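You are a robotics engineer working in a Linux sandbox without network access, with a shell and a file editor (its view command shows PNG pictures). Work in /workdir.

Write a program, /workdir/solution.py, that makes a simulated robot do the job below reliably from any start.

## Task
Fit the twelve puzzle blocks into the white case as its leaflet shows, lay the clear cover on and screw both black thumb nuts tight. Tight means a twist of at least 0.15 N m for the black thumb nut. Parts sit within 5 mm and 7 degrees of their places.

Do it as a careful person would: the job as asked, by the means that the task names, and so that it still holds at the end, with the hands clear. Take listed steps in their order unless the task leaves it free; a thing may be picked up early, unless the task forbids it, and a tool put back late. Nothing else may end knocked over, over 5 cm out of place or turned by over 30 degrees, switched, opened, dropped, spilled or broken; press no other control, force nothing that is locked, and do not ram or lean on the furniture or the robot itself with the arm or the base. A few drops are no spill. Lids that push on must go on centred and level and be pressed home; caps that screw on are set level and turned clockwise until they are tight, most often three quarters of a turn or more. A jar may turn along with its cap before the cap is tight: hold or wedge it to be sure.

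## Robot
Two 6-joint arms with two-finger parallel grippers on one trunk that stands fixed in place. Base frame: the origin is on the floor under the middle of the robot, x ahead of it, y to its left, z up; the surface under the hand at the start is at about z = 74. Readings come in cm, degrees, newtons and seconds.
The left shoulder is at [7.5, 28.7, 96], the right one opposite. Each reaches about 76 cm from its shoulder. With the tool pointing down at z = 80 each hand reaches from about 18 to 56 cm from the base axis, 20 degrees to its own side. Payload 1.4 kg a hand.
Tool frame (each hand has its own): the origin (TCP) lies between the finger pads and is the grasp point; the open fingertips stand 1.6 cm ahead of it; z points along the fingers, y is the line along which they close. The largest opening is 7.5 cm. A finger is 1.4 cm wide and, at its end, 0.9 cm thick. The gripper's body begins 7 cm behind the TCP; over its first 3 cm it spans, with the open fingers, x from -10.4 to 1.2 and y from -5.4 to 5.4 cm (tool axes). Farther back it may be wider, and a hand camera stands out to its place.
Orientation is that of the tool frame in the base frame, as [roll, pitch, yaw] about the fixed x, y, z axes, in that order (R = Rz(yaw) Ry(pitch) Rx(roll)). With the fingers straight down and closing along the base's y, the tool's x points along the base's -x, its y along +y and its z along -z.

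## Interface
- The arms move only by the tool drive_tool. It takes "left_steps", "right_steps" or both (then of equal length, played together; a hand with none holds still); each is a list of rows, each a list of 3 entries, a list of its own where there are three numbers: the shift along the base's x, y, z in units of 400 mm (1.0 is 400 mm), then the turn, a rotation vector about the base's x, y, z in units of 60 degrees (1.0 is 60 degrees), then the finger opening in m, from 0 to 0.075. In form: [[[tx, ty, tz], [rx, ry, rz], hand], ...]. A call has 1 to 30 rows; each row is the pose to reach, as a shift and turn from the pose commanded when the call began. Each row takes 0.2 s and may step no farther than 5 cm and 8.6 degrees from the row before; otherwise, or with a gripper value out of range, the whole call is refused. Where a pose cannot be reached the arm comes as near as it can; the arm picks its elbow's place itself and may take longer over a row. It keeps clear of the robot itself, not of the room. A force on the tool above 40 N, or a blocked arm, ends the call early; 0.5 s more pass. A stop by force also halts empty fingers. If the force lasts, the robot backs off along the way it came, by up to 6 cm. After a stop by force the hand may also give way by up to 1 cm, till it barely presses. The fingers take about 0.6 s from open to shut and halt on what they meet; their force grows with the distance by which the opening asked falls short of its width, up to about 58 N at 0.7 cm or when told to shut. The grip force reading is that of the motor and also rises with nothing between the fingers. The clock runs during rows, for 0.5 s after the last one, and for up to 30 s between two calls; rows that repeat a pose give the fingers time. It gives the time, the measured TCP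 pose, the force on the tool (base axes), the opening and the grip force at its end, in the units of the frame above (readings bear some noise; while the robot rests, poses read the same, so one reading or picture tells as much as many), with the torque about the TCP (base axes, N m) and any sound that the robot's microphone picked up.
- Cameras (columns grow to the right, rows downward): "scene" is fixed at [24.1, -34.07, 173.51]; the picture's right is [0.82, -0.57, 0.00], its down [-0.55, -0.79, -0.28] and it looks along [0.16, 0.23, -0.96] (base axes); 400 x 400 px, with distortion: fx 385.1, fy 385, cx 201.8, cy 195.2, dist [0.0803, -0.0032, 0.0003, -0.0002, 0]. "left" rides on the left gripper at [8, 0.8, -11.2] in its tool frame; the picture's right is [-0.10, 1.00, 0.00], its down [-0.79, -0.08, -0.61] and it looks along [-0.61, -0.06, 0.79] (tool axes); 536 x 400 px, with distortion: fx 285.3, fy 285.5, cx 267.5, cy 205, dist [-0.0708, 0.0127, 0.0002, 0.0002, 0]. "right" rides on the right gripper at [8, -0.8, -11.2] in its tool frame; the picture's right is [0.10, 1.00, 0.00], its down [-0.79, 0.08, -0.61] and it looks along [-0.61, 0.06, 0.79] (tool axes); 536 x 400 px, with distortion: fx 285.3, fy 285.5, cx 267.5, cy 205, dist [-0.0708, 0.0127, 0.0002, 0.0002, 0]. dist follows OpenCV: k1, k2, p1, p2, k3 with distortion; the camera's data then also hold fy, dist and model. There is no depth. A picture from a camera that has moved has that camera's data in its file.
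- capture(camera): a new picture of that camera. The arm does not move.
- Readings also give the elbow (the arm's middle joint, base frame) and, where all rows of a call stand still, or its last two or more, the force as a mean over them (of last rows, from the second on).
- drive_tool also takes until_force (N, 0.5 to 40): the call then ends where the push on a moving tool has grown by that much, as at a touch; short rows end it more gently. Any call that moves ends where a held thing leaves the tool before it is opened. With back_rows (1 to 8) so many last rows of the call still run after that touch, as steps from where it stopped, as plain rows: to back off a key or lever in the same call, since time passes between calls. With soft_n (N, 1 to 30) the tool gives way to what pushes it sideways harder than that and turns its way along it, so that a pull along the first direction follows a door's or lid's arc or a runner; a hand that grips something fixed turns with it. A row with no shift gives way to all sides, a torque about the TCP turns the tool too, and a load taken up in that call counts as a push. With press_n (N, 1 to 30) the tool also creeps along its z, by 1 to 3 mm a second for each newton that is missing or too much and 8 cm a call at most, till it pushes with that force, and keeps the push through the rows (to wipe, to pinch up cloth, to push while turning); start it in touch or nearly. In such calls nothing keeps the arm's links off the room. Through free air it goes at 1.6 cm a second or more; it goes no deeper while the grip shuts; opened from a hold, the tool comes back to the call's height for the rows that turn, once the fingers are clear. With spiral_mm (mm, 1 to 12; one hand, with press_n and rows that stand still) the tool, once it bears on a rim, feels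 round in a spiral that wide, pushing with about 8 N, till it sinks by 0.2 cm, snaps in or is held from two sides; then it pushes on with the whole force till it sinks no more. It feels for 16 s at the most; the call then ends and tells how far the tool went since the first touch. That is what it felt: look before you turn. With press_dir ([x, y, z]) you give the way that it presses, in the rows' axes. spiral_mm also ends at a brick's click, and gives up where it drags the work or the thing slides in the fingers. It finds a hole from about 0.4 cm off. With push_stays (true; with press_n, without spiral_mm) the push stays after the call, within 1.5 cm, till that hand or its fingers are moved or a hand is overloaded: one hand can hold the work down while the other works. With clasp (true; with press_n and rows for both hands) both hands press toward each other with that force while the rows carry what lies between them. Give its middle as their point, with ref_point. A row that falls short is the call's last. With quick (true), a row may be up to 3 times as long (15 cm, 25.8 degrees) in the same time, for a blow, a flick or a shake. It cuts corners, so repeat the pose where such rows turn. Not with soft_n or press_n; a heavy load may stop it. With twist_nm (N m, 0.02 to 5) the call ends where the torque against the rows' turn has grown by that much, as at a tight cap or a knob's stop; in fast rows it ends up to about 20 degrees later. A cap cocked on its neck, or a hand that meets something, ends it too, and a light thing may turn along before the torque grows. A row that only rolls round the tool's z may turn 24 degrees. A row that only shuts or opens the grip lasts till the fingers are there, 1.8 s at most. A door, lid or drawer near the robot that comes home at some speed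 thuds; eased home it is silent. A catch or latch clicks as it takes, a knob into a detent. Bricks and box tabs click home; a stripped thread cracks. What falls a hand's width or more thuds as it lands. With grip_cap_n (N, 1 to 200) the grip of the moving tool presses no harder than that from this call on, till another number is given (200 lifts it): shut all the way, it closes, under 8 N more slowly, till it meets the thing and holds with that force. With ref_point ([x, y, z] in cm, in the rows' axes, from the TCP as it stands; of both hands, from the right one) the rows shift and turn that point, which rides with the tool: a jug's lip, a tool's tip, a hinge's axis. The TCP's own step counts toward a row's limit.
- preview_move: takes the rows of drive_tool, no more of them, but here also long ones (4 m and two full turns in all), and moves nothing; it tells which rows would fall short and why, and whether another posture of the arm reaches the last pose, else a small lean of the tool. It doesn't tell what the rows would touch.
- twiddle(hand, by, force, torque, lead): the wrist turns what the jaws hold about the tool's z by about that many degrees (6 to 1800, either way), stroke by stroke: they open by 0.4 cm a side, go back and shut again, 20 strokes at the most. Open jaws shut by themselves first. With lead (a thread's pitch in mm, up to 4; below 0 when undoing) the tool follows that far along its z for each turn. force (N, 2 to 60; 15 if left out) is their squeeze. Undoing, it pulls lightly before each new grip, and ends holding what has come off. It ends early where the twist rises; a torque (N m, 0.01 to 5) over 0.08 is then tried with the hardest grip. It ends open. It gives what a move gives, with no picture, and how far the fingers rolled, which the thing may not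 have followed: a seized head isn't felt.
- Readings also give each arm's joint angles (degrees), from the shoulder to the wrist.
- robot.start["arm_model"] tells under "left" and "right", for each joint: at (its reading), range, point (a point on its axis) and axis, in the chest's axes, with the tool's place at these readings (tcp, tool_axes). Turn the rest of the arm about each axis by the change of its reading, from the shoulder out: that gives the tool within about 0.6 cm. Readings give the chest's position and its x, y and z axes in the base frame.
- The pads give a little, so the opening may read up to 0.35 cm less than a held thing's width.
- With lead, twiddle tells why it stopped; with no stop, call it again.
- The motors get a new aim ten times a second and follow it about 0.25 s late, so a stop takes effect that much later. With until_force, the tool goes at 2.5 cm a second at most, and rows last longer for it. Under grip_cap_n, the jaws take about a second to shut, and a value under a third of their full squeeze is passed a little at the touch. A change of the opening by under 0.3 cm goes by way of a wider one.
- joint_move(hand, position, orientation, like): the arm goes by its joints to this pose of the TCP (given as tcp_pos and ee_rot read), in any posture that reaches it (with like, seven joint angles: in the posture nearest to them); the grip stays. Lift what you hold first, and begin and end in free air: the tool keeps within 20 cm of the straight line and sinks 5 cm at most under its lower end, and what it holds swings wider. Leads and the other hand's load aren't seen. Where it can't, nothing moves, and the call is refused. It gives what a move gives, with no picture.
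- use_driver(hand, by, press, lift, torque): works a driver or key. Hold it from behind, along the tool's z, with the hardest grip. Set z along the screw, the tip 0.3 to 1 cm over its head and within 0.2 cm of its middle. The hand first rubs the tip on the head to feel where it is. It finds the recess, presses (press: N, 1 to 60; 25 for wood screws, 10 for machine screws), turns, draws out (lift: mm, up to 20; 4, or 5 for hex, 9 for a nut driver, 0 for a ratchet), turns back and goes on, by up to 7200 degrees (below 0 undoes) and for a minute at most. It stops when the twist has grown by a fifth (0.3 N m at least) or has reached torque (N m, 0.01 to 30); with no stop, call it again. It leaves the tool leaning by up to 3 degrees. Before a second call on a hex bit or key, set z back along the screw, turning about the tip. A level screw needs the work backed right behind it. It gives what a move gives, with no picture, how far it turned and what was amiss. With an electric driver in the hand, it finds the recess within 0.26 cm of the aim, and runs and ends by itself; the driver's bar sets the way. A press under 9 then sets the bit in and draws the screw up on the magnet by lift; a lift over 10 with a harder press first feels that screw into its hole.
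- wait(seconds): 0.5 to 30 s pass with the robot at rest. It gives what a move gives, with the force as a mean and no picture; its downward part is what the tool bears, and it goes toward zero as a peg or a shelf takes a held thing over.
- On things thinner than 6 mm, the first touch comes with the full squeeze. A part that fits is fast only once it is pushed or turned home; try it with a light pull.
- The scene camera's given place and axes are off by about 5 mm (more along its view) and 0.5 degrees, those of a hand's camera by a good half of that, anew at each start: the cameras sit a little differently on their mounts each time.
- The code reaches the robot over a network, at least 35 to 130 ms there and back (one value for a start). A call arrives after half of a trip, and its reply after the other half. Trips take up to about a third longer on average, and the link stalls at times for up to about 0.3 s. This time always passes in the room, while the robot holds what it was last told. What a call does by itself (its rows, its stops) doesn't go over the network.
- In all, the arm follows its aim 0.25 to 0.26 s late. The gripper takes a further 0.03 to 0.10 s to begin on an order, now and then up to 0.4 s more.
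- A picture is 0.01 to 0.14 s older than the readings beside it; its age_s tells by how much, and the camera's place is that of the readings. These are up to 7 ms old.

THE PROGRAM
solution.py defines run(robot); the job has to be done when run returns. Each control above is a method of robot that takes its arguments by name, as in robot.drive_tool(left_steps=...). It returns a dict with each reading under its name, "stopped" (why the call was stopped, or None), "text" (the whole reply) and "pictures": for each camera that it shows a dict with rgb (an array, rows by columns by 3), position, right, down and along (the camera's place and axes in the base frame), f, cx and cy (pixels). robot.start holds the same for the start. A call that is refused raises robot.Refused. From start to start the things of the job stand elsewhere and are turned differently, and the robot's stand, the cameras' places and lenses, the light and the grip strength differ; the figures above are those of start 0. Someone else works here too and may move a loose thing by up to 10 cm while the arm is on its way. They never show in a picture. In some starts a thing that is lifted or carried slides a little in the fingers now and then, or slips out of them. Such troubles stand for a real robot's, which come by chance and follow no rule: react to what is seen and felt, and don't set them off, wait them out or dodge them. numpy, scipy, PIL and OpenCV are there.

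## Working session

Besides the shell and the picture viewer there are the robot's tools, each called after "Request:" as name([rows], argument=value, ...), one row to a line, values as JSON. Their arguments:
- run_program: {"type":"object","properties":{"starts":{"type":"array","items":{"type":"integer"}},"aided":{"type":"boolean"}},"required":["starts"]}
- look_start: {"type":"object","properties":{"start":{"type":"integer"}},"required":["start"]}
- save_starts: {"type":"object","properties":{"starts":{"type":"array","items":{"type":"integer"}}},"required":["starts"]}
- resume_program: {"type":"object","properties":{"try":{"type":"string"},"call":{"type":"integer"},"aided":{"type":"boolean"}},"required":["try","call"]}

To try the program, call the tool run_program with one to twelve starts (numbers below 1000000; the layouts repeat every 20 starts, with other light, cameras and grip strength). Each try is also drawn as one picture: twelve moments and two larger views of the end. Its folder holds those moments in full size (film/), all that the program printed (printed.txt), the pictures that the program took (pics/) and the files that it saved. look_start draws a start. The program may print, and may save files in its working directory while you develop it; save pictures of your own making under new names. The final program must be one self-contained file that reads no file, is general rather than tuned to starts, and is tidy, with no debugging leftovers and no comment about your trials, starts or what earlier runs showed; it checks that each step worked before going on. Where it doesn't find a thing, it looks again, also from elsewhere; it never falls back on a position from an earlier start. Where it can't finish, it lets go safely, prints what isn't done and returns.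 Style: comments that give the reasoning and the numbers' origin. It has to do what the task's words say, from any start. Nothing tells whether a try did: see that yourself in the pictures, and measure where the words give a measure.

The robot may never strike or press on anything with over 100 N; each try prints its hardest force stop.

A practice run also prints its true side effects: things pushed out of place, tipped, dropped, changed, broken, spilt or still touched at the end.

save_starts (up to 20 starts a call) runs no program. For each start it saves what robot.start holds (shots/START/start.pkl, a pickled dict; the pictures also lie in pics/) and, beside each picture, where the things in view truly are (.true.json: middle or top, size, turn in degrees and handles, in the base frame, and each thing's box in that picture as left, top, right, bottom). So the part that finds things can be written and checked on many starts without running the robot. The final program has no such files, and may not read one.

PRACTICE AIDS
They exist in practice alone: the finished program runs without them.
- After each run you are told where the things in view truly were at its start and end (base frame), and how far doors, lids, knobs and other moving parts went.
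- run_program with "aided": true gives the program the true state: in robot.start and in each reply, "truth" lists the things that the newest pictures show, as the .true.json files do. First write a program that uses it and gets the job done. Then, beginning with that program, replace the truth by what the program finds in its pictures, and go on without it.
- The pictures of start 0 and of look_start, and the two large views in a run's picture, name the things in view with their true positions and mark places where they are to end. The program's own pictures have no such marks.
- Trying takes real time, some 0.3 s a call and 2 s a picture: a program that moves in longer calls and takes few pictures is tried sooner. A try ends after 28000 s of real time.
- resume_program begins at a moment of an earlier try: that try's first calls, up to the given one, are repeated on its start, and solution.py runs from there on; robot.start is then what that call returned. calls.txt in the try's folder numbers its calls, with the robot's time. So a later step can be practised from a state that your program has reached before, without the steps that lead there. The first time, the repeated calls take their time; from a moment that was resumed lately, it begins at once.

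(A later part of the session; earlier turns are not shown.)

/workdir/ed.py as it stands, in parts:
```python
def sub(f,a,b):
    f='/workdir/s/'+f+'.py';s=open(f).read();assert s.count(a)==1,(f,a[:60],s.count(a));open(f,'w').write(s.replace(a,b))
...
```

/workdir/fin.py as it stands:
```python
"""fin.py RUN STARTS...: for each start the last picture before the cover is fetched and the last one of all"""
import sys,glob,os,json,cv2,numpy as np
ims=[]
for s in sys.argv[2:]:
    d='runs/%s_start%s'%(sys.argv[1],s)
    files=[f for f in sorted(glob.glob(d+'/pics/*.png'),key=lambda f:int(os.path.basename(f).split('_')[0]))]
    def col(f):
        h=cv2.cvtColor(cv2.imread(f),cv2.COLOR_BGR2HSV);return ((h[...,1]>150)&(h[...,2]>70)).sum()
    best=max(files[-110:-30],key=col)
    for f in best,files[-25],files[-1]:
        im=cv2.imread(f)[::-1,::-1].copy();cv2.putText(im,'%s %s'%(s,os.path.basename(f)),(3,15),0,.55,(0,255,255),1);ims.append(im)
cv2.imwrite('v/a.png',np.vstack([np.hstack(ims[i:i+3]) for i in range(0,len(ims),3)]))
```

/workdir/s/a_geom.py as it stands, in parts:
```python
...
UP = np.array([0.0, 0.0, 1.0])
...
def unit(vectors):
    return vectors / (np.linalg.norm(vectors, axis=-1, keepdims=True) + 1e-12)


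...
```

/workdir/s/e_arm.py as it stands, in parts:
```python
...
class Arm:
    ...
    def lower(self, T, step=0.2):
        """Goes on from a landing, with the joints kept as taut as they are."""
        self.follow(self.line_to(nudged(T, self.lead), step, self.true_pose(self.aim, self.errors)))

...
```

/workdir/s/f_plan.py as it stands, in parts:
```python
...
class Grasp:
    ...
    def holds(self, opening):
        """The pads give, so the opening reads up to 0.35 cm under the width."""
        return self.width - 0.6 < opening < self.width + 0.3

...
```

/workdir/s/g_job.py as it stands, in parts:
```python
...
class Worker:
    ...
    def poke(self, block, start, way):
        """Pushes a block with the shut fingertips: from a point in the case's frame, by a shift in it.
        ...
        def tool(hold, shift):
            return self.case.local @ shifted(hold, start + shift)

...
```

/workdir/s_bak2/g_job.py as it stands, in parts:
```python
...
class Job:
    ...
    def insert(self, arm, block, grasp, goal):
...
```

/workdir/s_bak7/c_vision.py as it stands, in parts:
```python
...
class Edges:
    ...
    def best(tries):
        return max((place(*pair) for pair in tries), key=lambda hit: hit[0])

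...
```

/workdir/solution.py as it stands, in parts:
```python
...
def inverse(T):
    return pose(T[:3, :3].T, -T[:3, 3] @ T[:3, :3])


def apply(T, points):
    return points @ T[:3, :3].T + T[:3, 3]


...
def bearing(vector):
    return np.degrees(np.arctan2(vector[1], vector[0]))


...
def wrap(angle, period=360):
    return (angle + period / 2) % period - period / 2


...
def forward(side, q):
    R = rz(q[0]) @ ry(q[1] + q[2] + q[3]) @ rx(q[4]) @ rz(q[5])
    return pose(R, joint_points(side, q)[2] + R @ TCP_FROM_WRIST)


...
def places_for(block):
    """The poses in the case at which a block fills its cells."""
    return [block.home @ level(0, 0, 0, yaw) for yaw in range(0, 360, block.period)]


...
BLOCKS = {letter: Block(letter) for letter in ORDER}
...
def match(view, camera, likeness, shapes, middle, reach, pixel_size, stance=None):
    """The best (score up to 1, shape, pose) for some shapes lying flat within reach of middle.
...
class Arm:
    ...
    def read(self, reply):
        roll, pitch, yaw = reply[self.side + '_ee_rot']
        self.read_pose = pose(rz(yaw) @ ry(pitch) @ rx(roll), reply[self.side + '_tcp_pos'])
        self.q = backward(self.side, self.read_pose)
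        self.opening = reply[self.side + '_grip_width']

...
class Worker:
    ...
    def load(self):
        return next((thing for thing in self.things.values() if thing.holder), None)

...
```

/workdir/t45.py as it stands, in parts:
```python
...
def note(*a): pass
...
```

View /workdir/v/a.png

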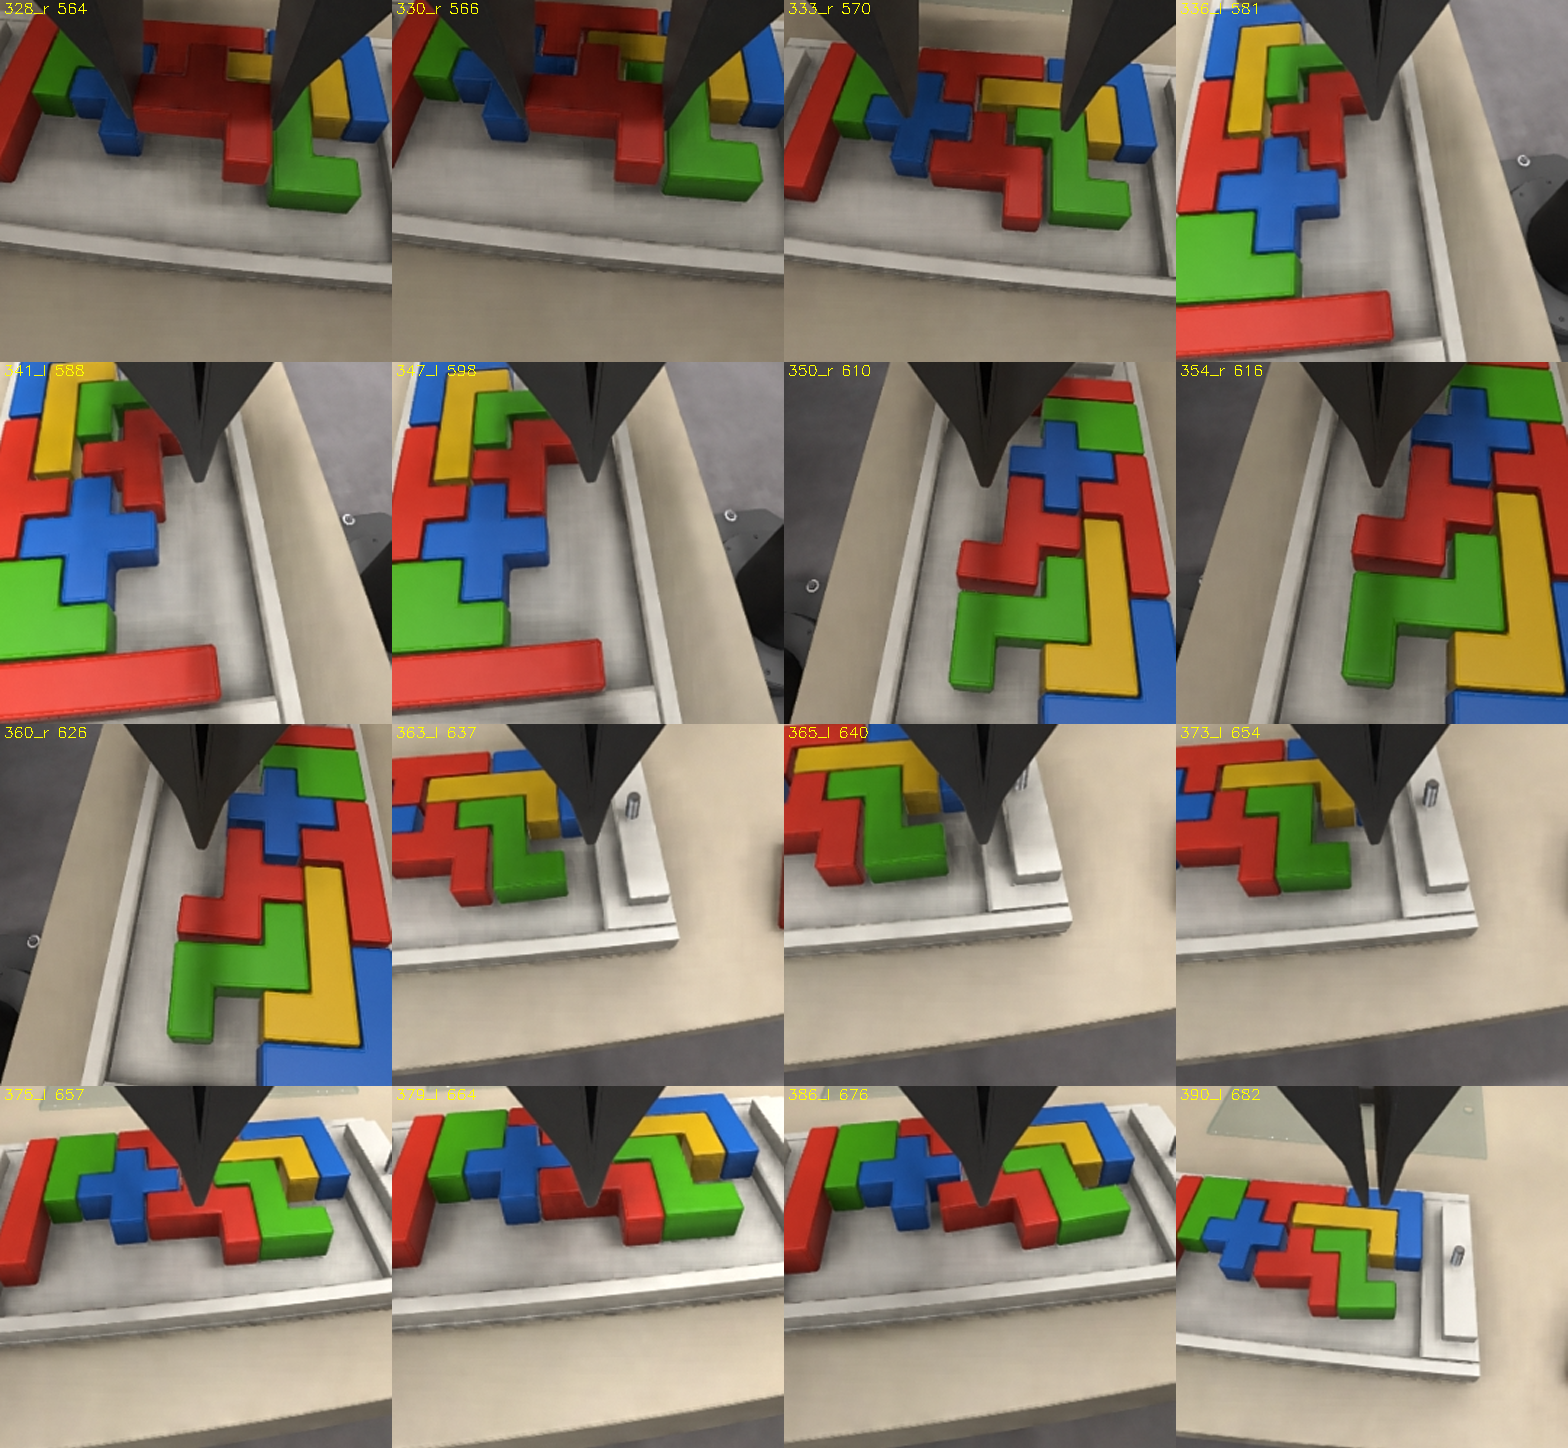

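```bash
cd /workdir && cat > t47.py <<'E'
"""poke statistics from logged runs"""
import pickle,glob,re,sys,numpy as np,os
sys.path.insert(0,'.')
import importlib.util
spec=importlib.util.spec_from_file_location('S','final_033.py');S=importlib.util.module_from_spec(spec);spec.loader.exec_module(S)
np.set_printoptions(precision=2,suppress=True,linewidth=200)
rows=[]
for d in sorted(glob.glob('runs/0[23]*_start*')):
    if not os.path.exists(d+'/notes.txt') or int(d[5:8])<int(sys.argv[1]): continue
    L=open(d+'/notes.txt').read().split('\n')
    P=[(i,l) for i,l in enumerate(L) if ' POKE ' in l]
    if not P: continue
    log=pickle.load(open(d+'/log.pkl','rb'))
    looks={e['n']:e for e in log if e['kind']=='look'}
    for i,l in P:
        m=re.match(r' *[\d.]+ #(\d+) p(\d+) POKE (\w+) \[(.*)\] \[(.*)\]',l)
        start,way=[np.array(x.split(),float) for x in (m[4],m[5])]
        if abs(way[2])>0.01: continue
        j=i+1;before=None;shorts=[]
        while j<len(L) and ' short ' not in L[j]:
            if ' look ' in L[j]: before=int(L[j].split()[4])
            j+=1
            if j>i+14: break
        if j>=len(L) or ' short ' not in L[j]: continue
        while j<len(L) and ' look ' not in L[j]:
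            if ' short ' in L[j]: shorts.append(float(L[j].split()[-1]))
            j+=1
        if j>=len(L): continue
        after=int(L[j].split()[4])
        if before not in looks or after not in looks: continue
        out=-way/np.linalg.norm(way); bulge=np.linalg.norm(way)-0.78; there=start-(bulge+1.3)*out; height=there[2]-S.FLOOR; there[2]=S.FLOOR
        tb,ta=looks[before]['after']['things'],looks[after]['after']['things']
        case=[k for k in tb if 'case' in k][0]
        for letter in S.ORDER:
            shape=S.BLOCKS[letter] if hasattr(S,'BLOCKS') else None
            if tb[letter]['local'] is None or not tb[letter]['in_case']: continue
            T0,T1=[S.inverse(t[case]['local'])@t[letter]['local'] for t in (tb,ta)]
            home=min(S.places_for(shape),key=lambda g:np.abs(S.apply(T0,shape.corners)-S.apply(g,shape.corners)).max())
            for p,n in shape.sides:
                if np.linalg.norm(S.apply(home,p)-there)<0.1 and (home[:3,:3]@n)@out>0.9:
                    b0,b1=[(S.apply(T,p)-there)@out for T in (T0,T1)]
                    a=[x for x in looks[before]['after']['arms'] if x['side']==m[3]][0]
                    call=[e for e in log if e['kind']=='call' and e['pic']==before and e['name']=='capture'][0]['o']
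                    r=call[m[3]+'_ee_rot'];R=S.Rotation.from_euler('xyz',r,degrees=True).as_matrix()
                    w=tb[case]['local'][:3,:3]@-out
                    turn=S.wrap(S.bearing(-R[:,0])-S.bearing(w)); tilt=180-np.degrees(np.arccos(R[2,2]))
                    e0,e1=[np.linalg.norm((S.apply(T,shape.corners)-S.apply(home,shape.corners))[:,:2],axis=1).max() for T in (T0,T1)]
                    rows.append((abs(round(turn/90))*90,tilt,height,b0,b1,e0,e1))
                    print(d[5:],before,letter,m[3][0],'turn %4.0f tilt %2.0f h %.1f  bulge %.1f -> %.1f   off %.1f -> %.1f'%(turn,tilt,height,10*b0,10*b1,10*e0,10*e1),shorts)
R=np.array(rows)
for t in 90,180:
    for lo,hi in (0,7),(7,17),(17,40):
        k=(R[:,0]==t)&(R[:,1]>=lo)&(R[:,1]<hi)
        if k.any(): print(t,lo,k.sum(),'after mean %.1f sd %.1f'%(10*R[k,4].mean(),10*R[k,4].std()),'off %.1f -> %.1f'%(10*R[k,5].mean(),10*R[k,6].mean()))
E
grep -n "^BLOCKS\|^def places_for\|^FINGER\|^TIP\|^HAND" solution.py; OMP_NUM_THREADS=1 python3 t47.py 28 > v/pokes.txt; wc -l v/pokes.txt; tail -60 v/pokes.txt
```

```text
318:def places_for(block):
338:BLOCKS = {letter: Block(letter) for letter in ORDER}
340:HANDLE_X, HANDLE_Y = 2.16, 0.67
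379:TIP = 1.6
380:FINGER = np.array([[TIP, -0.49, 0.57, 0.27], [0.54, -1.52, 0.57, 0.47], [-1.12, -2.61, 0.57, 0.75],
1436:HAND_SHUT = hand_points(0)
1437:HAND_GROWTH = hand_points(1) - HAND_SHUT
1850:FINGERTIPS = np.array([[0, -1.5, TIP], [0, 1.5, TIP]])
0 v/pokes.txtTraceback (most recent call last):
  File "/workdir/t47.py", line 44, in <module>
    r=call[m[3]+'_ee_rot'];R=S.Rotation.from_euler('xyz',r,degrees=True).as_matrix()
      ~~~~^^^^^^^^^^^^^^^^
KeyError: 'left_ee_rot'
```

```bash
cd /workdir && sed -n '/^class Block/,/^def /p' s/b_shapes.py | head -60; grep -n -i -B1 -A14 "finger" s/a_geom.py | head -60; grep -n "def disturb" -A14 s/d_world.py; grep -n "def observe" -A45 s/d_world.py
```

```text
class Block(Shape):
    def __init__(self, letter):
        cells = np.array([[column - 4.5, 2.5 - row] for row, line in enumerate(LAYOUT)
                          for column, c in enumerate(line) if c == letter])
        middle = (cells.min(0) + cells.max(0)) / 2
        cells -= middle
        filled = {tuple(cell) for cell in cells}
        self.cells = cells * CELL
        self.home = level(*middle * CELL, FLOOR)        # its place in the case
        self.outline = self.walk_round(filled)
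        self.sides = [(np.r_[cell * CELL + (CELL / 2 - 0.05) * out, 0], np.r_[out, 0])
                      for cell in cells for out in np.round(circle(1, 4))
                      if tuple(cell + out) not in filled]
        spans = [(a, b) for a in cells for b in cells if (a <= b).all()
                 and ((cells >= a) & (cells <= b)).all(1).sum() == np.prod(b - a + 1)]
        largest = [(a, b) for a, b in spans
                   if sum((c <= a).all() and (d >= b).all() for c, d in spans) == 1]
        half = CELL / 2 - INSET
        boxes = [[[*(a * CELL - half), CHAMFER], [*(b * CELL + half), BLOCK_HEIGHT]]
                 for a, b in largest]
        period = (90 if filled == {(-y, x) for x, y in filled} else
                  180 if filled == {(-x, -y) for x, y in filled} else 360)
        colour = COLOURS[letter]
        super().__init__(colour, boxes,
                         prism_edges(self.outline, CHAMFER, BLOCK_HEIGHT, colour, bevel=CHAMFER), period)
        self.stances += self.stances_on_sides()
        # Overturned, a block with a mirror line looks and fits as it did before.
        if letter not in 'ITUVWX':
            self.stances.append(pose(rx(180), BLOCK_HEIGHT * UP))

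    def stances_on_sides(self):
        """It can stand on those edges of its hull that have its weight low over them."""
        hull = cv2.convexHull(np.float32(self.outline))[:, 0]
        weight = np.r_[self.cells.mean(0), BLOCK_HEIGHT / 2]
        for a, b in zip(hull, np.roll(hull, -1, 0)):
            R = rx(90) @ rz(-bearing(b - a))
            along, _, height = R @ (weight - [*a, 0])
            if 0 < along < np.linalg.norm(b - a) and height < 3:
                yield pose(R, height * UP - R @ weight)

    @staticmethod
    def walk_round(filled):
        ways = {}
        for x, y in filled:
            for dx, dy in (1, 0), (0, 1), (-1, 0), (0, -1):
                if (x + dx, y + dy) not in filled:
                    ways[x + (dx + dy) / 2, y + (dy - dx) / 2] = np.array([-dy, dx])
        point, last, outline = np.array(min(ways)), np.array([0, -1]), []
        for _ in ways:
            way = ways[tuple(point)]
            if (way != last).any():
                inward = np.array([-way[1] - last[1], way[0] + last[0]])
                outline.append(point * CELL + INSET * inward)
            point, last = point + way, way
        return np.array(outline)


def places_for(block):
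21-UP = np.array([0.0, 0.0, 1.0])
22:DOWN = np.diag([-1.0, 1.0, -1.0])   # the tool with its fingers straight down
23-
24-
25-# ------------------------------------------------------------------------------------ geometry
26-
27-def rx(angle):
28-    c, s = np.cos(np.radians(angle)), np.sin(np.radians(angle))
29-    return np.array([[1, 0, 0], [0, c, -s], [0, s, c]])
30-
31-
32-def ry(angle):
33-    c, s = np.cos(np.radians(angle)), np.sin(np.radians(angle))
34-    return np.array([[c, 0, s], [0, 1, 0], [-s, 0, c]])
35-
36-
--
52-def tool_at(x, y, z, yaw=0.0, tilt=0.0):
53:    """A tool pose whose fingers lean from straight down toward a heading."""
54-    return pose(rz(yaw) @ ry(-tilt) @ DOWN, (x, y, z))
55-
56-
57-def inverse(T):
58-    return pose(T[:3, :3].T, -T[:3, 3] @ T[:3, :3])
59-
60-
61-def apply(T, points):
62-    return points @ T[:3, :3].T + T[:3, 3]
63-
64-
65-def shifted(T, shift):
66-    return pose(T[:3, :3], T[:3, 3] + shift)
67-
129:    def disturb(self, thing, shift, turn):
130-        G = self.freedom(thing) * np.repeat([shift, np.radians(turn)], 3)
131-        self.P += G @ G.T
132-
133-    def arm_moved(self, arm, q):
134-        """What the arm's error model misses stays the same only over some 15 degrees of travel."""
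135-        kept = 0.9 * np.exp(-np.linalg.norm(q - arm.q_seen) / 15)
136-        arm.q_seen = q
137-        rest = slice(arm.slot.stop - 6, arm.slot.stop)
138-        arm.errors[-6:] *= kept
139-        self.P[rest] *= kept
140-        self.P[:, rest] *= kept
141-        self.P[rest, rest] += np.diag((1 - kept ** 2) * Arm.SPREAD[-6:] ** 2)
142-
143-    def take_survey(self, views):
157:    def observe(self, view):
158-        """Takes in a picture by its edges, and searches it for things that are not in their places."""
159-        arm = view.arm
160-        self.arm_moved(arm, view.q)
161-        fit = Fit(self, view)
162-        fit.follow_edges((8, 5, 3, 2))
163-        # When most things seem to have moved, it is the arm that is not where it was thought.
164-        missed = [thing for thing in fit.missed if thing.sure and not thing.holder]
165-        if len(missed) > max(1, len([thing for thing in fit.confirmed if not thing.holder])):
166-            self.P[arm.slot, arm.slot] += np.diag(0.3 * Arm.SPREAD) ** 2
167-            fit.confirmed, fit.missed, fit.x[:] = [], self.loose(), 0
168-            fit = self.try_finds(fit, self.search(view, fit), rough=True)
169-        found = self.search(view, fit)
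170-        for thing in fit.missed:
171-            if thing.holder:
172-                found[thing] = self.search_in_hand(view, fit, thing)
173-        if found:
174-            fit = self.try_finds(fit, found)
175-        fit.commit()
176-
177-    def try_finds(self, fit, found, rough=False):
178-        """The fit with those finds that the edges bear out."""
179-        P, before = self.P.copy(), {thing: (thing.local, thing.flat) for thing in self.things.values()}
180-        while True:
181-            trial = Fit(self, fit.view)
182-            trial.x[:] = fit.x
183-            trial.take_finds(found, rough)
184-            trial.follow_edges((10, 7, 5, 3, 2))
185-            wrong = [thing for thing in trial.fresh if thing not in trial.confirmed]
186-            if not wrong:
187-                return trial
188-            self.P = P.copy()
189-            for thing, (local, flat) in before.items():
190-                thing.local, thing.flat = local, flat
191-            found = {thing: T for thing, T in found.items() if thing not in wrong}
192-
193-    def loose(self):
194-        return [thing for thing in self.things.values() if not thing.holder]
195-
196-    def near_case(self, point, beyond=3.0):
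197-        return self.bench is not None and (
198-            np.abs(apply(inverse(self.case.local), point))[:2] < CASE.high[:2] + beyond).all()
199-
200-    def within_bench(self, point):
201-        if self.bench is None:
202-            return 15 < point[0] < 85 and abs(point[1]) < 55
```

```bash
cd /workdir && sed -n 376,386p solution.py; python3 - <<'E'
s=open('t47.py').read()
a=s.index("                    call=[e for e in log");b=s.index("                    w=tb[case]")
s=s[:a]+"                    R=S.forward(m[3],looks[before]['q'])[:3,:3] if hasattr(S,'forward') else None\n"+s[b:]
open('t47.py','w').write(s)
E
grep -n "^def forward" -A6 solution.py; OMP_NUM_THREADS=1 python3 t47.py 28 > v/pokes.txt; wc -l v/pokes.txt; tail -60 v/pokes.txt | cut -c1-130
```

```text
                     [[-35, -99, 0], [16, -38.3, 1.8]], [[-35, -99, 0], [16, -44, 8]]])

# Cross sections of a finger from its tip up: tool z, x from, x to, thickness.
TIP = 1.6
FINGER = np.array([[TIP, -0.49, 0.57, 0.27], [0.54, -1.52, 0.57, 0.47], [-1.12, -2.61, 0.57, 0.75],
                   [-4.06, -4.54, 0.6, 1.97], [-5.2, -5.4, 0.6, 2.4], [-7.0, -6.7, 0.8, 2.4]])
PALM = np.array([[-9.0, -4.8, -11.0], [0.7, 4.8, -6.3]])


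def finger_sections(opening):
    """Corners of the sections in the tool frame, by finger, section and corner."""
137:def forward(side, q):
138-    R = rz(q[0]) @ ry(q[1] + q[2] + q[3]) @ rx(q[4]) @ rz(q[5])
139-    return pose(R, joint_points(side, q)[2] + R @ TCP_FROM_WRIST)
140-
141-
142-def backward(side, T):
143-    """Joint angles for a tool pose. Beyond reach the elbow comes out straight, under its limit."""
81 v/pokes.txt
030_start87 93 F l turn  -85 tilt  3 h 1.1  bulge 2.8 -> -0.5   off 3.3 -> 0.9 [1.16, 0.68, 0.34]
030_start90 60 X l turn  178 tilt  7 h 1.1  bulge 2.4 -> -0.3   off 2.6 -> 0.6 [-0.08]
030_start90 99 T l turn  178 tilt  7 h 1.1  bulge 2.3 -> 0.2   off 2.5 -> 0.9 [1.65, 0.2]
030_start91 50 P r turn  -88 tilt  4 h 1.1  bulge 4.9 -> -1.3   off 5.0 -> 1.9 [2.34, 0.58, 0.58]
030_start91 103 L l turn  -90 tilt  2 h 1.1  bulge 2.8 -> -0.3   off 3.0 -> 1.6 [2.48, 0.97, 0.26]
030_start91 107 X l turn   90 tilt 20 h 1.1  bulge 2.4 -> -2.9   off 2.6 -> 3.5 [4.26, 0.85, -0.46]
030_start91 111 X l turn -180 tilt  2 h 1.1  bulge 3.0 -> -1.8   off 3.6 -> 2.0 [1.44, -0.26]
030_start91 130 Z r turn   93 tilt  4 h 1.1  bulge 2.8 -> 1.5   off 3.9 -> 3.9 [1.07, 1.07, 0.69]
030_start91 133 Z r turn  -87 tilt  4 h 1.1  bulge 3.0 -> -0.6   off 4.1 -> 1.6 [0.51, 0.32]
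030_start91 157 T l turn -179 tilt  2 h 1.1  bulge 2.1 -> -0.7   off 2.2 -> 0.7 [4.54, 1.12, 0.11]
030_start93 29 I l turn  -91 tilt  2 h 1.1  bulge 1.4 -> -0.5   off 2.0 -> 1.6 [2.53, 1.93, 1.82]
030_start95 68 P l turn  -87 tilt  1 h 1.1  bulge 2.3 -> -0.5   off 2.7 -> 1.7 [1.52, 1.58, 1.58]
030_start98 66 X l turn  -95 tilt  4 h 1.1  bulge 2.0 -> -1.5   off 3.3 -> 1.9 [2.4, 1.25, 0.9]
030_start98 113 U r turn  179 tilt  2 h 1.1  bulge 2.6 -> -0.5   off 3.0 -> 1.1 [1.23, 1.03, 0.86]
032_start102 30 I l turn -180 tilt  1 h 0.5  bulge 2.3 -> -0.7   off 2.3 -> 0.7 [4.3, 0.75, -0.44]
032_start102 77 V r turn   95 tilt  4 h 1.1  bulge 1.8 -> -0.8   off 1.9 -> 1.0 [1.8, 1.42, 1.53]
032_start102 97 L l turn  -90 tilt  1 h 1.1  bulge 2.1 -> -1.6   off 2.4 -> 2.0 [1.73, 0.93, 0.32]
032_start102 128 Z l turn  -90 tilt  1 h 1.1  bulge 2.2 -> -0.7   off 3.7 -> 3.1 [4.13, 0.34]
032_start103 90 L l turn  -93 tilt  5 h 1.1  bulge 2.6 -> -1.5   off 2.9 -> 1.7 [2.47, 0.7, 0.7]
032_start103 94 X l turn   88 tilt 16 h 1.1  bulge 2.2 -> -2.6   off 2.3 -> 3.3 [1.77, 1.18, 0.46]
032_start103 98 X l turn  177 tilt  5 h 1.1  bulge 2.7 -> -2.6   off 3.4 -> 3.0 [0.52, -0.35]
032_start103 102 X r turn  178 tilt 12 h 1.1  bulge 2.5 -> -5.2   off 2.9 -> 6.1 [9.67, 8.64, 6.94]
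032_start103 105 X l turn  176 tilt 15 h 1.1  bulge 5.0 -> -2.0   off 6.0 -> 2.1 [1.73, 1.54, 1.27]
032_start103 137 F r turn  179 tilt  2 h 1.1  bulge 2.1 -> -0.5   off 2.2 -> 2.2 [-1.16]
032_start105 27 I r turn  -91 tilt  1 h 0.5  bulge 2.2 -> -0.8   off 2.4 -> 0.8 [2.78, 1.16, 0.66]
032_start105 39 P r turn  -92 tilt  1 h 1.1  bulge 2.2 -> -1.1   off 3.4 -> 2.1 [1.66, 0.74, 0.25]
032_start105 56 V r turn   89 tilt  2 h 1.1  bulge 5.4 -> -0.7   off 5.6 -> 0.7 [2.37, 1.28, 1.06]
032_start105 79 P l turn  -89 tilt 15 h 1.1  bulge 1.4 -> -0.7   off 1.9 -> 1.0 [2.7, 1.61, 0.31]
032_start106 26 I l turn -179 tilt  1 h 0.5  bulge 3.4 -> -0.5   off 3.4 -> 0.9 [5.04, 1.83, 1.22]
032_start106 83 L r turn   93 tilt 15 h 1.1  bulge 2.8 -> -1.5   off 3.2 -> 1.7 [1.83, 1.45, 1.34]
032_start106 96 Z r turn   93 tilt  3 h 1.1  bulge 2.2 -> -2.1   off 2.5 -> 2.1 [2.29, 0.91, 0.72]
032_start106 111 F r turn   93 tilt  3 h 1.1  bulge 2.6 -> -2.9   off 2.6 -> 3.5 [8.35, 0.31]
032_start106 125 T l turn -180 tilt  2 h 1.1  bulge 3.4 -> -0.7   off 4.3 -> 0.9 [6.85, -0.15]
032_start107 47 V r turn   90 tilt  3 h 1.1  bulge 2.5 -> -0.9   off 3.3 -> 2.1 [2.42, 1.49, 1.27]
032_start107 50 P l turn  -85 tilt  3 h 1.1  bulge 2.0 -> -0.6   off 2.7 -> 1.3 [2.14, 1.14, 1.26]
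032_start107 71 X l turn  -85 tilt  3 h 1.1  bulge 5.3 -> -0.0   off 5.8 -> 2.9 [3.0, 0.62, 0.4]
032_start107 79 X r turn -180 tilt  3 h 1.1  bulge 2.0 -> 0.4   off 2.2 -> 1.6 [1.74, 0.3]
032_start107 91 L l turn  -85 tilt  3 h 1.1  bulge 2.7 -> -1.4   off 3.0 -> 1.6 [2.27, 0.81, 0.17]
032_start107 95 X l turn   96 tilt 12 h 1.1  bulge 1.9 -> -2.5   off 2.3 -> 2.9 [2.48, 0.59, 0.5]
032_start107 99 X l turn -174 tilt  3 h 1.1  bulge 2.5 -> -1.5   off 2.9 -> 2.0 [1.38, -0.21]
032_start107 123 F r turn   91 tilt  3 h 1.1  bulge 2.7 -> -2.1   off 3.9 -> 2.8 [1.5, 0.24]
032_start107 152 U r turn -180 tilt  3 h 1.1  bulge 2.3 -> -0.5   off 2.9 -> 1.0 [0.98, 0.88, 0.52]
032_start110 77 Y r turn   88 tilt  3 h 1.1  bulge 1.9 -> -1.1   off 2.2 -> 1.2 [1.75, 1.56, 1.45]
032_start111 51 P l turn  -90 tilt  2 h 1.1  bulge 2.7 -> 0.1   off 3.3 -> 1.0 [2.32, 1.19, 0.58]
032_start113 67 V l turn  -91 tilt  3 h 1.1  bulge 2.3 -> -0.8   off 2.7 -> 1.4 [2.47, 0.25]
032_start118 64 X l turn  175 tilt  4 h 1.1  bulge 2.5 -> -1.9   off 2.6 -> 4.0 [8.98, 8.03, 6.82]
032_start118 68 X l turn  -95 tilt  4 h 1.1  bulge 3.2 -> -1.5   off 3.9 -> 1.7 [2.07, 0.99, 0.99]
032_start118 108 T l turn  175 tilt  4 h 1.1  bulge 3.1 -> -0.4   off 3.3 -> 0.9 [1.64, -0.35]
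032_start124 32 I l turn  179 tilt 15 h 0.5  bulge 1.9 -> 0.8   off 2.0 -> 1.6 [6.89, 4.06, 1.67]
032_start124 95 L r turn  -93 tilt  3 h 1.1  bulge 2.7 -> -1.3   off 2.8 -> 1.4 [2.33, 1.24, 1.05]
032_start124 116 F r turn   87 tilt 12 h 1.1  bulge 2.9 -> -1.7   off 3.1 -> 2.1 [2.1, 1.2, 0.09]
032_start126 59 Y r turn   93 tilt  3 h 1.1  bulge 3.0 -> -1.0   off 3.1 -> 1.2 [2.41, 1.85, 1.63]
032_start126 110 T l turn -179 tilt  2 h 1.1  bulge 4.6 -> 0.9   off 5.3 -> 1.8 [3.35, 1.93, 1.42]
032_start135 67 P l turn  -87 tilt  1 h 1.1  bulge 8.5 -> 8.5   off 9.6 -> 9.6 [2.3, 1.34, 1.34]
032_start135 195 N r turn  180 tilt 12 h 1.1  bulge 2.8 -> -1.5   off 3.0 -> 1.8 [10.34, 9.15, 7.51]
90 0 38 after mean -0.7 sd 1.7 off 3.3 -> 1.9
90 7 7 after mean -0.7 sd 2.1 off 2.8 -> 2.3
90 17 3 after mean -2.3 sd 0.6 off 2.9 -> 2.7
180 0 23 after mean -0.6 sd 0.7 off 3.0 -> 1.4
180 7 5 after mean -1.6 sd 2.0 off 3.3 -> 2.4
```

```bash
cd /workdir && cat > t48.py <<'E'
import pickle,sys,numpy as np
np.set_printoptions(precision=2,suppress=True,linewidth=200)
for run,pic,side in (('032_start103',102,'right'),('032_start118',64,'left'),('032_start135',195,'right'),('032_start106',111,'right'),('032_start106',125,'left')):
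    log=pickle.load(open('runs/%s/log.pkl'%run,'rb'))
    print(run,[l for l in open('runs/%s/notes.txt'%run) if 'POKE' in l and abs(int(l.split()[2][1:])-pic+2)<3][-1].strip())
    for e in log:
        if e['kind']=='call' and e['pic']==pic and e['name']!='capture':
            o=e['o'];rows=e['kw'][side+'_steps']
            print('  ',e['n'],len(rows),'cmd',np.array(rows[-1][0])*40,'at',np.array(o[side+'_tcp_pos']),'F',np.array(o[side+'_ft_force']),'M',np.array(o[side+'_moment']),o['stopped'])
E
python3 t48.py; sed -n '/^    def land/,/^    def shake/p' s/e_arm.py
python3 - <<'E'
import cv2,glob,os,numpy as np
ims=[]
for run,pics in (('032_start103',(101,102,103)),('032_start118',(63,64,65)),('032_start135',(194,195,196))):
    fs=sorted(glob.glob('/workdir/runs/%s/pics/*.png'%run),key=lambda f:int(os.path.basename(f).split('_')[0]))
    fs=[f for f in fs if not os.path.basename(f).startswith('000')]
    for p in pics:
        im=cv2.imread(fs[p-1])[::-1,::-1][150:400,110:420]
        im=cv2.resize(im,None,fx=1.4,fy=1.4,interpolation=cv2.INTER_CUBIC)
        cv2.putText(im,'%s %d'%(run,p),(3,13),0,.5,(0,255,255),1);ims.append(im)
cv2.imwrite('/workdir/v/a.png',np.vstack([np.hstack(ims[i:i+3]) for i in range(0,len(ims),3)]))
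E
```

```text
032_start103 500.2 #252 p99 POKE right [-4.71 -0.8   1.64] [ 1.04 -0.   -0.  ]
   260 9 cmd [-0.    0.07 -1.49] at [38.94  8.73 78.27] F [ 0.6 -0.1  5.5] M [-0.02 -0.01  0.01] None
   261 12 cmd [ 0.05 -1.05 -0.02] at [39.06  8.54 78.31] F [-1.   1.9  3.9] M [-0.01 -0.05 -0.02] None
   262 9 cmd [ 0.04 -0.78 -0.02] at [39.09  8.44 78.26] F [-1.2  2.4  4.2] M [-0.01 -0.04  0.  ] None
   263 8 cmd [ 0.03 -0.7  -0.01] at [39.11  8.27 78.26] F [-0.1  2.9  2.6] M [ 0.   -0.01 -0.02] None
   264 7 cmd [ 0.03 -0.56 -0.01] at [39.15  7.86 78.22] F [-0.5  3.1  3. ] M [ 0.01 -0.04  0.05] None
   265 7 cmd [-0.05  1.05  0.32] at [39.    7.21 77.82] F [-1.  -0.6 -0.5] M [ 0.06 -0.02  0.03] None
   266 7 cmd [-0.07  0.58  3.99] at [38.75  7.07 80.83] F [-0.1 -0.2 -0.4] M [-0.02  0.01 -0.01] None
032_start118 292.1 #144 p61 POKE left [-0.11 -0.8   1.64] [-1.02  0.   -0.  ]
   151 9 cmd [ 0.05 -0.02 -1.47] at [32.91 -2.59 77.81] F [-0.9  1.7  4.4] M [ 0.01 -0.01 -0.02] None
   152 12 cmd [ 0.1   1.02 -0.01] at [33.01 -2.45 77.84] F [-0.1 -2.1  4.5] M [ 0.03 -0.01  0.03] None
   153 9 cmd [ 0.07  0.72 -0.01] at [33.03 -2.37 77.86] F [-1.5 -2.8  6.5] M [ 0.01 -0.01 -0.02] None
   154 8 cmd [ 0.07  0.65 -0.01] at [33.04 -2.26 77.9 ] F [-1.9 -3.   5.5] M [ 0.06  0.   -0.02] None
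   155 7 cmd [ 0.06  0.55 -0.01] at [33.17 -1.86 77.91] F [ 0.  -3.4  4. ] M [-0.02 -0.01 -0.02] None
   156 7 cmd [-0.1  -1.02  0.31] at [32.84 -1.03 77.18] F [ 0.9  0.6 -0.2] M [-0.08  0.    0.  ] None
   157 7 cmd [-0.22 -0.39  3.69] at [32.74 -0.94 80.2 ] F [-0.5  0.8 -0.8] M [ 0.01  0.   -0.01] None
032_start135 1036.6 #476 p192 POKE right [-1.54 -4.    1.64] [ 1.07 -0.   -0.  ]
   484 9 cmd [-0.03 -0.01 -1.49] at [38.94  5.85 78.26] F [ 0.1 -0.1  5.3] M [-0.04 -0.05  0.01] None
   485 12 cmd [ 0.11 -1.07 -0.02] at [39.01  5.69 78.23] F [-0.9  2.1  4.8] M [-0.06 -0.03 -0.04] None
   486 10 cmd [ 0.08 -0.83 -0.02] at [39.03  5.57 78.23] F [-0.7  1.8  4.7] M [ 0.01 -0.01 -0.01] None
   487 9 cmd [ 0.07 -0.73 -0.01] at [39.1   5.41 78.22] F [-0.2  3.9  3.8] M [0.02 0.   0.02] None
   488 7 cmd [ 0.06 -0.6  -0.01] at [39.23  4.98 78.18] F [-1.9  2.3  3.3] M [ 0.06 -0.05  0.02] None
   489 7 cmd [-0.1   1.07  0.32] at [39.25  4.71 78.23] F [-1.   0.3  1.7] M [0.03 0.01 0.02] None
   490 7 cmd [0.41 1.13 4.39] at [39.18  4.58 81.03] F [-0.4  0.1 -0.8] M [0.   0.01 0.  ] None
032_start106 524.4 #275 p108 POKE right [ 2.4  -4.7   1.64] [-0.    1.03 -0.  ]
   282 9 cmd [-0.    0.06 -1.53] at [ 24.73 -12.66  76.98] F [-1.1  1.3  0.8] M [ 0.    0.   -0.01] None
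   283 12 cmd [ 1.06 -0.   -0.01] at [ 24.89 -12.74  76.96] F [-2.7  0.7  2.3] M [-0.01  0.01 -0.05] None
   284 8 cmd [ 0.69 -0.   -0.  ] at [ 25.72 -12.8   76.84] F [-1.5 -0.1  0.8] M [0.03 0.04 0.01] None
   285 7 cmd [-1.06  0.    0.31] at [ 25.21 -12.63  76.94] F [0.6 0.4 0.2] M [ 0.02  0.02 -0.02] None
   286 7 cmd [-0.22  0.01  3.28] at [ 24.96 -12.77  80.21] F [ 0.2  0.1 -0.2] M [0.03 0.01 0.  ] None
032_start106 590.9 #309 p121 POKE left [-1.61 -4.    1.64] [-1.12 -0.   -0.  ]
   318 9 cmd [ 0.01 -0.02 -1.41] at [25.12 -9.78 77.27] F [-0.3 -0.4  0.3] M [ 0.    0.02 -0.01] None
   319 13 cmd [-0.01  1.11 -0.02] at [25.2  -9.32 77.12] F [ 1.4 -1.3  0.2] M [0.05 0.   0.  ] None
   320 7 cmd [-0.    0.55 -0.01] at [25.19 -8.62 76.96] F [ 0.4 -1.5 -0.9] M [-0.03 -0.02 -0.01] None
   321 7 cmd [ 0.01 -1.11  0.32] at [25.15 -9.01 77.42] F [-0.5  1.   0.2] M [-0.01  0.   -0.03] None
   322 7 cmd [0.18 0.08 3.67] at [25.19 -8.84 80.57] F [ 1.4 -2.7  0.5] M [ 0.01  0.02 -0.02] None
    def land(self, T):
        """Comes down the last centimetre to a pose in free air, and learns from what it misses."""
        top = shifted(nudged(T, self.lead), UP)
        q = self.joints_for(top)
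        self.follow([q + WIND_UP] * 3 + [q] + self.line_to(shifted(top, -UP), 0.2, top))
        self.lead = self.lead + 0.6 * gap(self.pose, T)

    def lower(self, T, step=0.2):
        """Goes on from a landing, with the joints kept as taut as they are."""
        self.follow(self.line_to(nudged(T, self.lead), step, self.true_pose(self.aim, self.errors)))

    def shake(self, radius):
```

View /workdir/v/a.png

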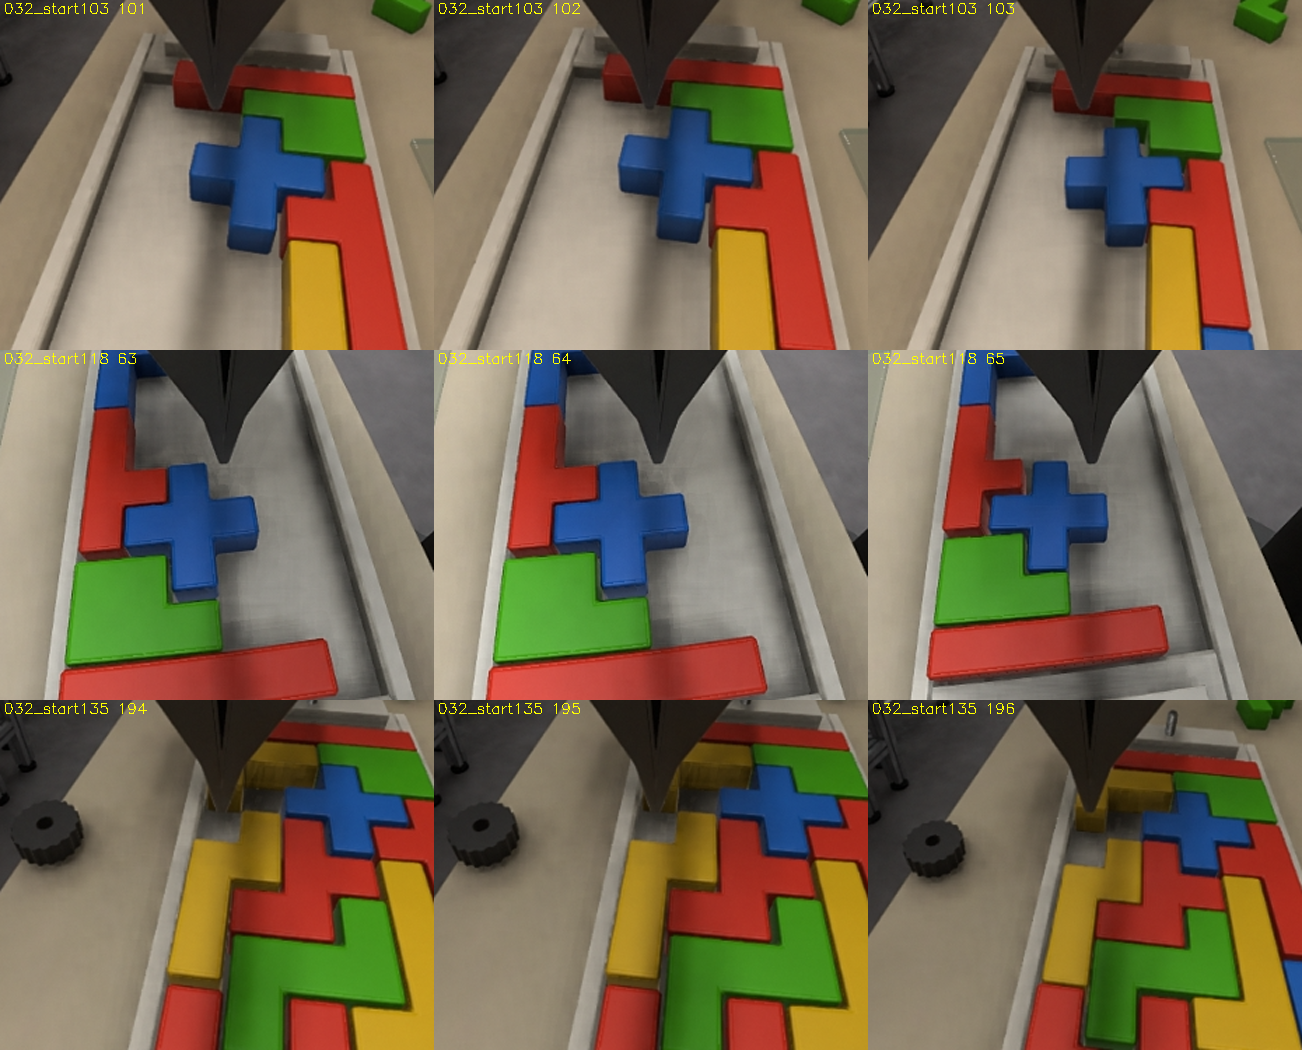

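```bash
cd /workdir && cat ed.py && python3 - <<'E'
from ed import sub
sub('g_job','''        arm, hold = best[0], holds[best[1]]
        note('POKE', arm.side, start, way)
''','''        arm, hold = best[0], holds[best[1]]
        note('POKE', arm.side, start, way)
        # By where pushed blocks end up, their sides stand 1.7 mm farther out than their front.
        way = way - 0.17 * (best[1][0] != 180) * unit(way) * [1, 1, 0]
''')
sub('g_job','''        # Friction leaves the hand a millimetre or two short.
        for _ in range(3 if way[:2].any() else 0):
''','''        # Friction leaves the hand short, so it aims farther. That is undone before it rises, or a
        # finger that has caught on a neighbour would spring on.
        lead = arm.lead
        for _ in range(3 if way[:2].any() else 0):
''')
sub('g_job','''        arm.lower(tool(hold, 0.3 * UP))
''','''        arm.lead = lead
        arm.lower(tool(hold, 0.3 * UP))
''')
sub('h_job','''                # The fingertips begin 8 mm off the block; they are about 1 cm through.
                if bulge > 0.19 and self.poke(block, there + (bulge + 1.3) * out + height * UP,
                                              -(bulge + 0.78) * out):
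''','''                # The fingertips begin 7 mm off the block; their front is 6 mm from their middle.
                if bulge > 0.19 and self.poke(block, there + (bulge + 1.3) * out + height * UP,
                                              -(bulge + 0.72) * out):
''')
sub('h_job','''                self.failed += [self.attempt] if self.attempt else []
''','''                self.failed += [self.attempt] if self.attempt else []
                self.pokes.clear()      # a block that is still askew may be what is in the way
''')
E
grep -n "class Trouble" -A14 s/*.py; OMP_NUM_THREADS=1 python3 fin.py 035 143 148
```

```text
def sub(f,a,b):
    f='/workdir/s/'+f+'.py';s=open(f).read();assert s.count(a)==1,(f,a[:60],s.count(a));open(f,'w').write(s.replace(a,b))
def between(f,a,b,new):
    f='/workdir/s/'+f+'.py';s=open(f).read();assert s.count(a)==1,(f,a,s.count(a));i=s.index(a);j=s.index(b,i+1) if b else len(s);open(f,'w').write(s[:i]+new+s[j:])
s/e_arm.py:10:class Trouble(Exception):
s/e_arm.py-11-    """A step did not work out as planned. Its weight is how many of the step's tries that uses up."""
s/e_arm.py-12-    weight = 1
s/e_arm.py-13-
s/e_arm.py-14-
s/e_arm.py-15-class Stopped(Trouble):
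s/e_arm.py-16-    """The robot ended a move early. That may have been a knock, which is not to be repeated often."""
s/e_arm.py-17-    weight = 4
s/e_arm.py-18-
s/e_arm.py-19-
s/e_arm.py-20-class Exhausted(Trouble):
s/e_arm.py-21-    """A long search or a long series of tries was in vain."""
s/e_arm.py-22-    weight = 8
s/e_arm.py-23-
s/e_arm.py-24-
```

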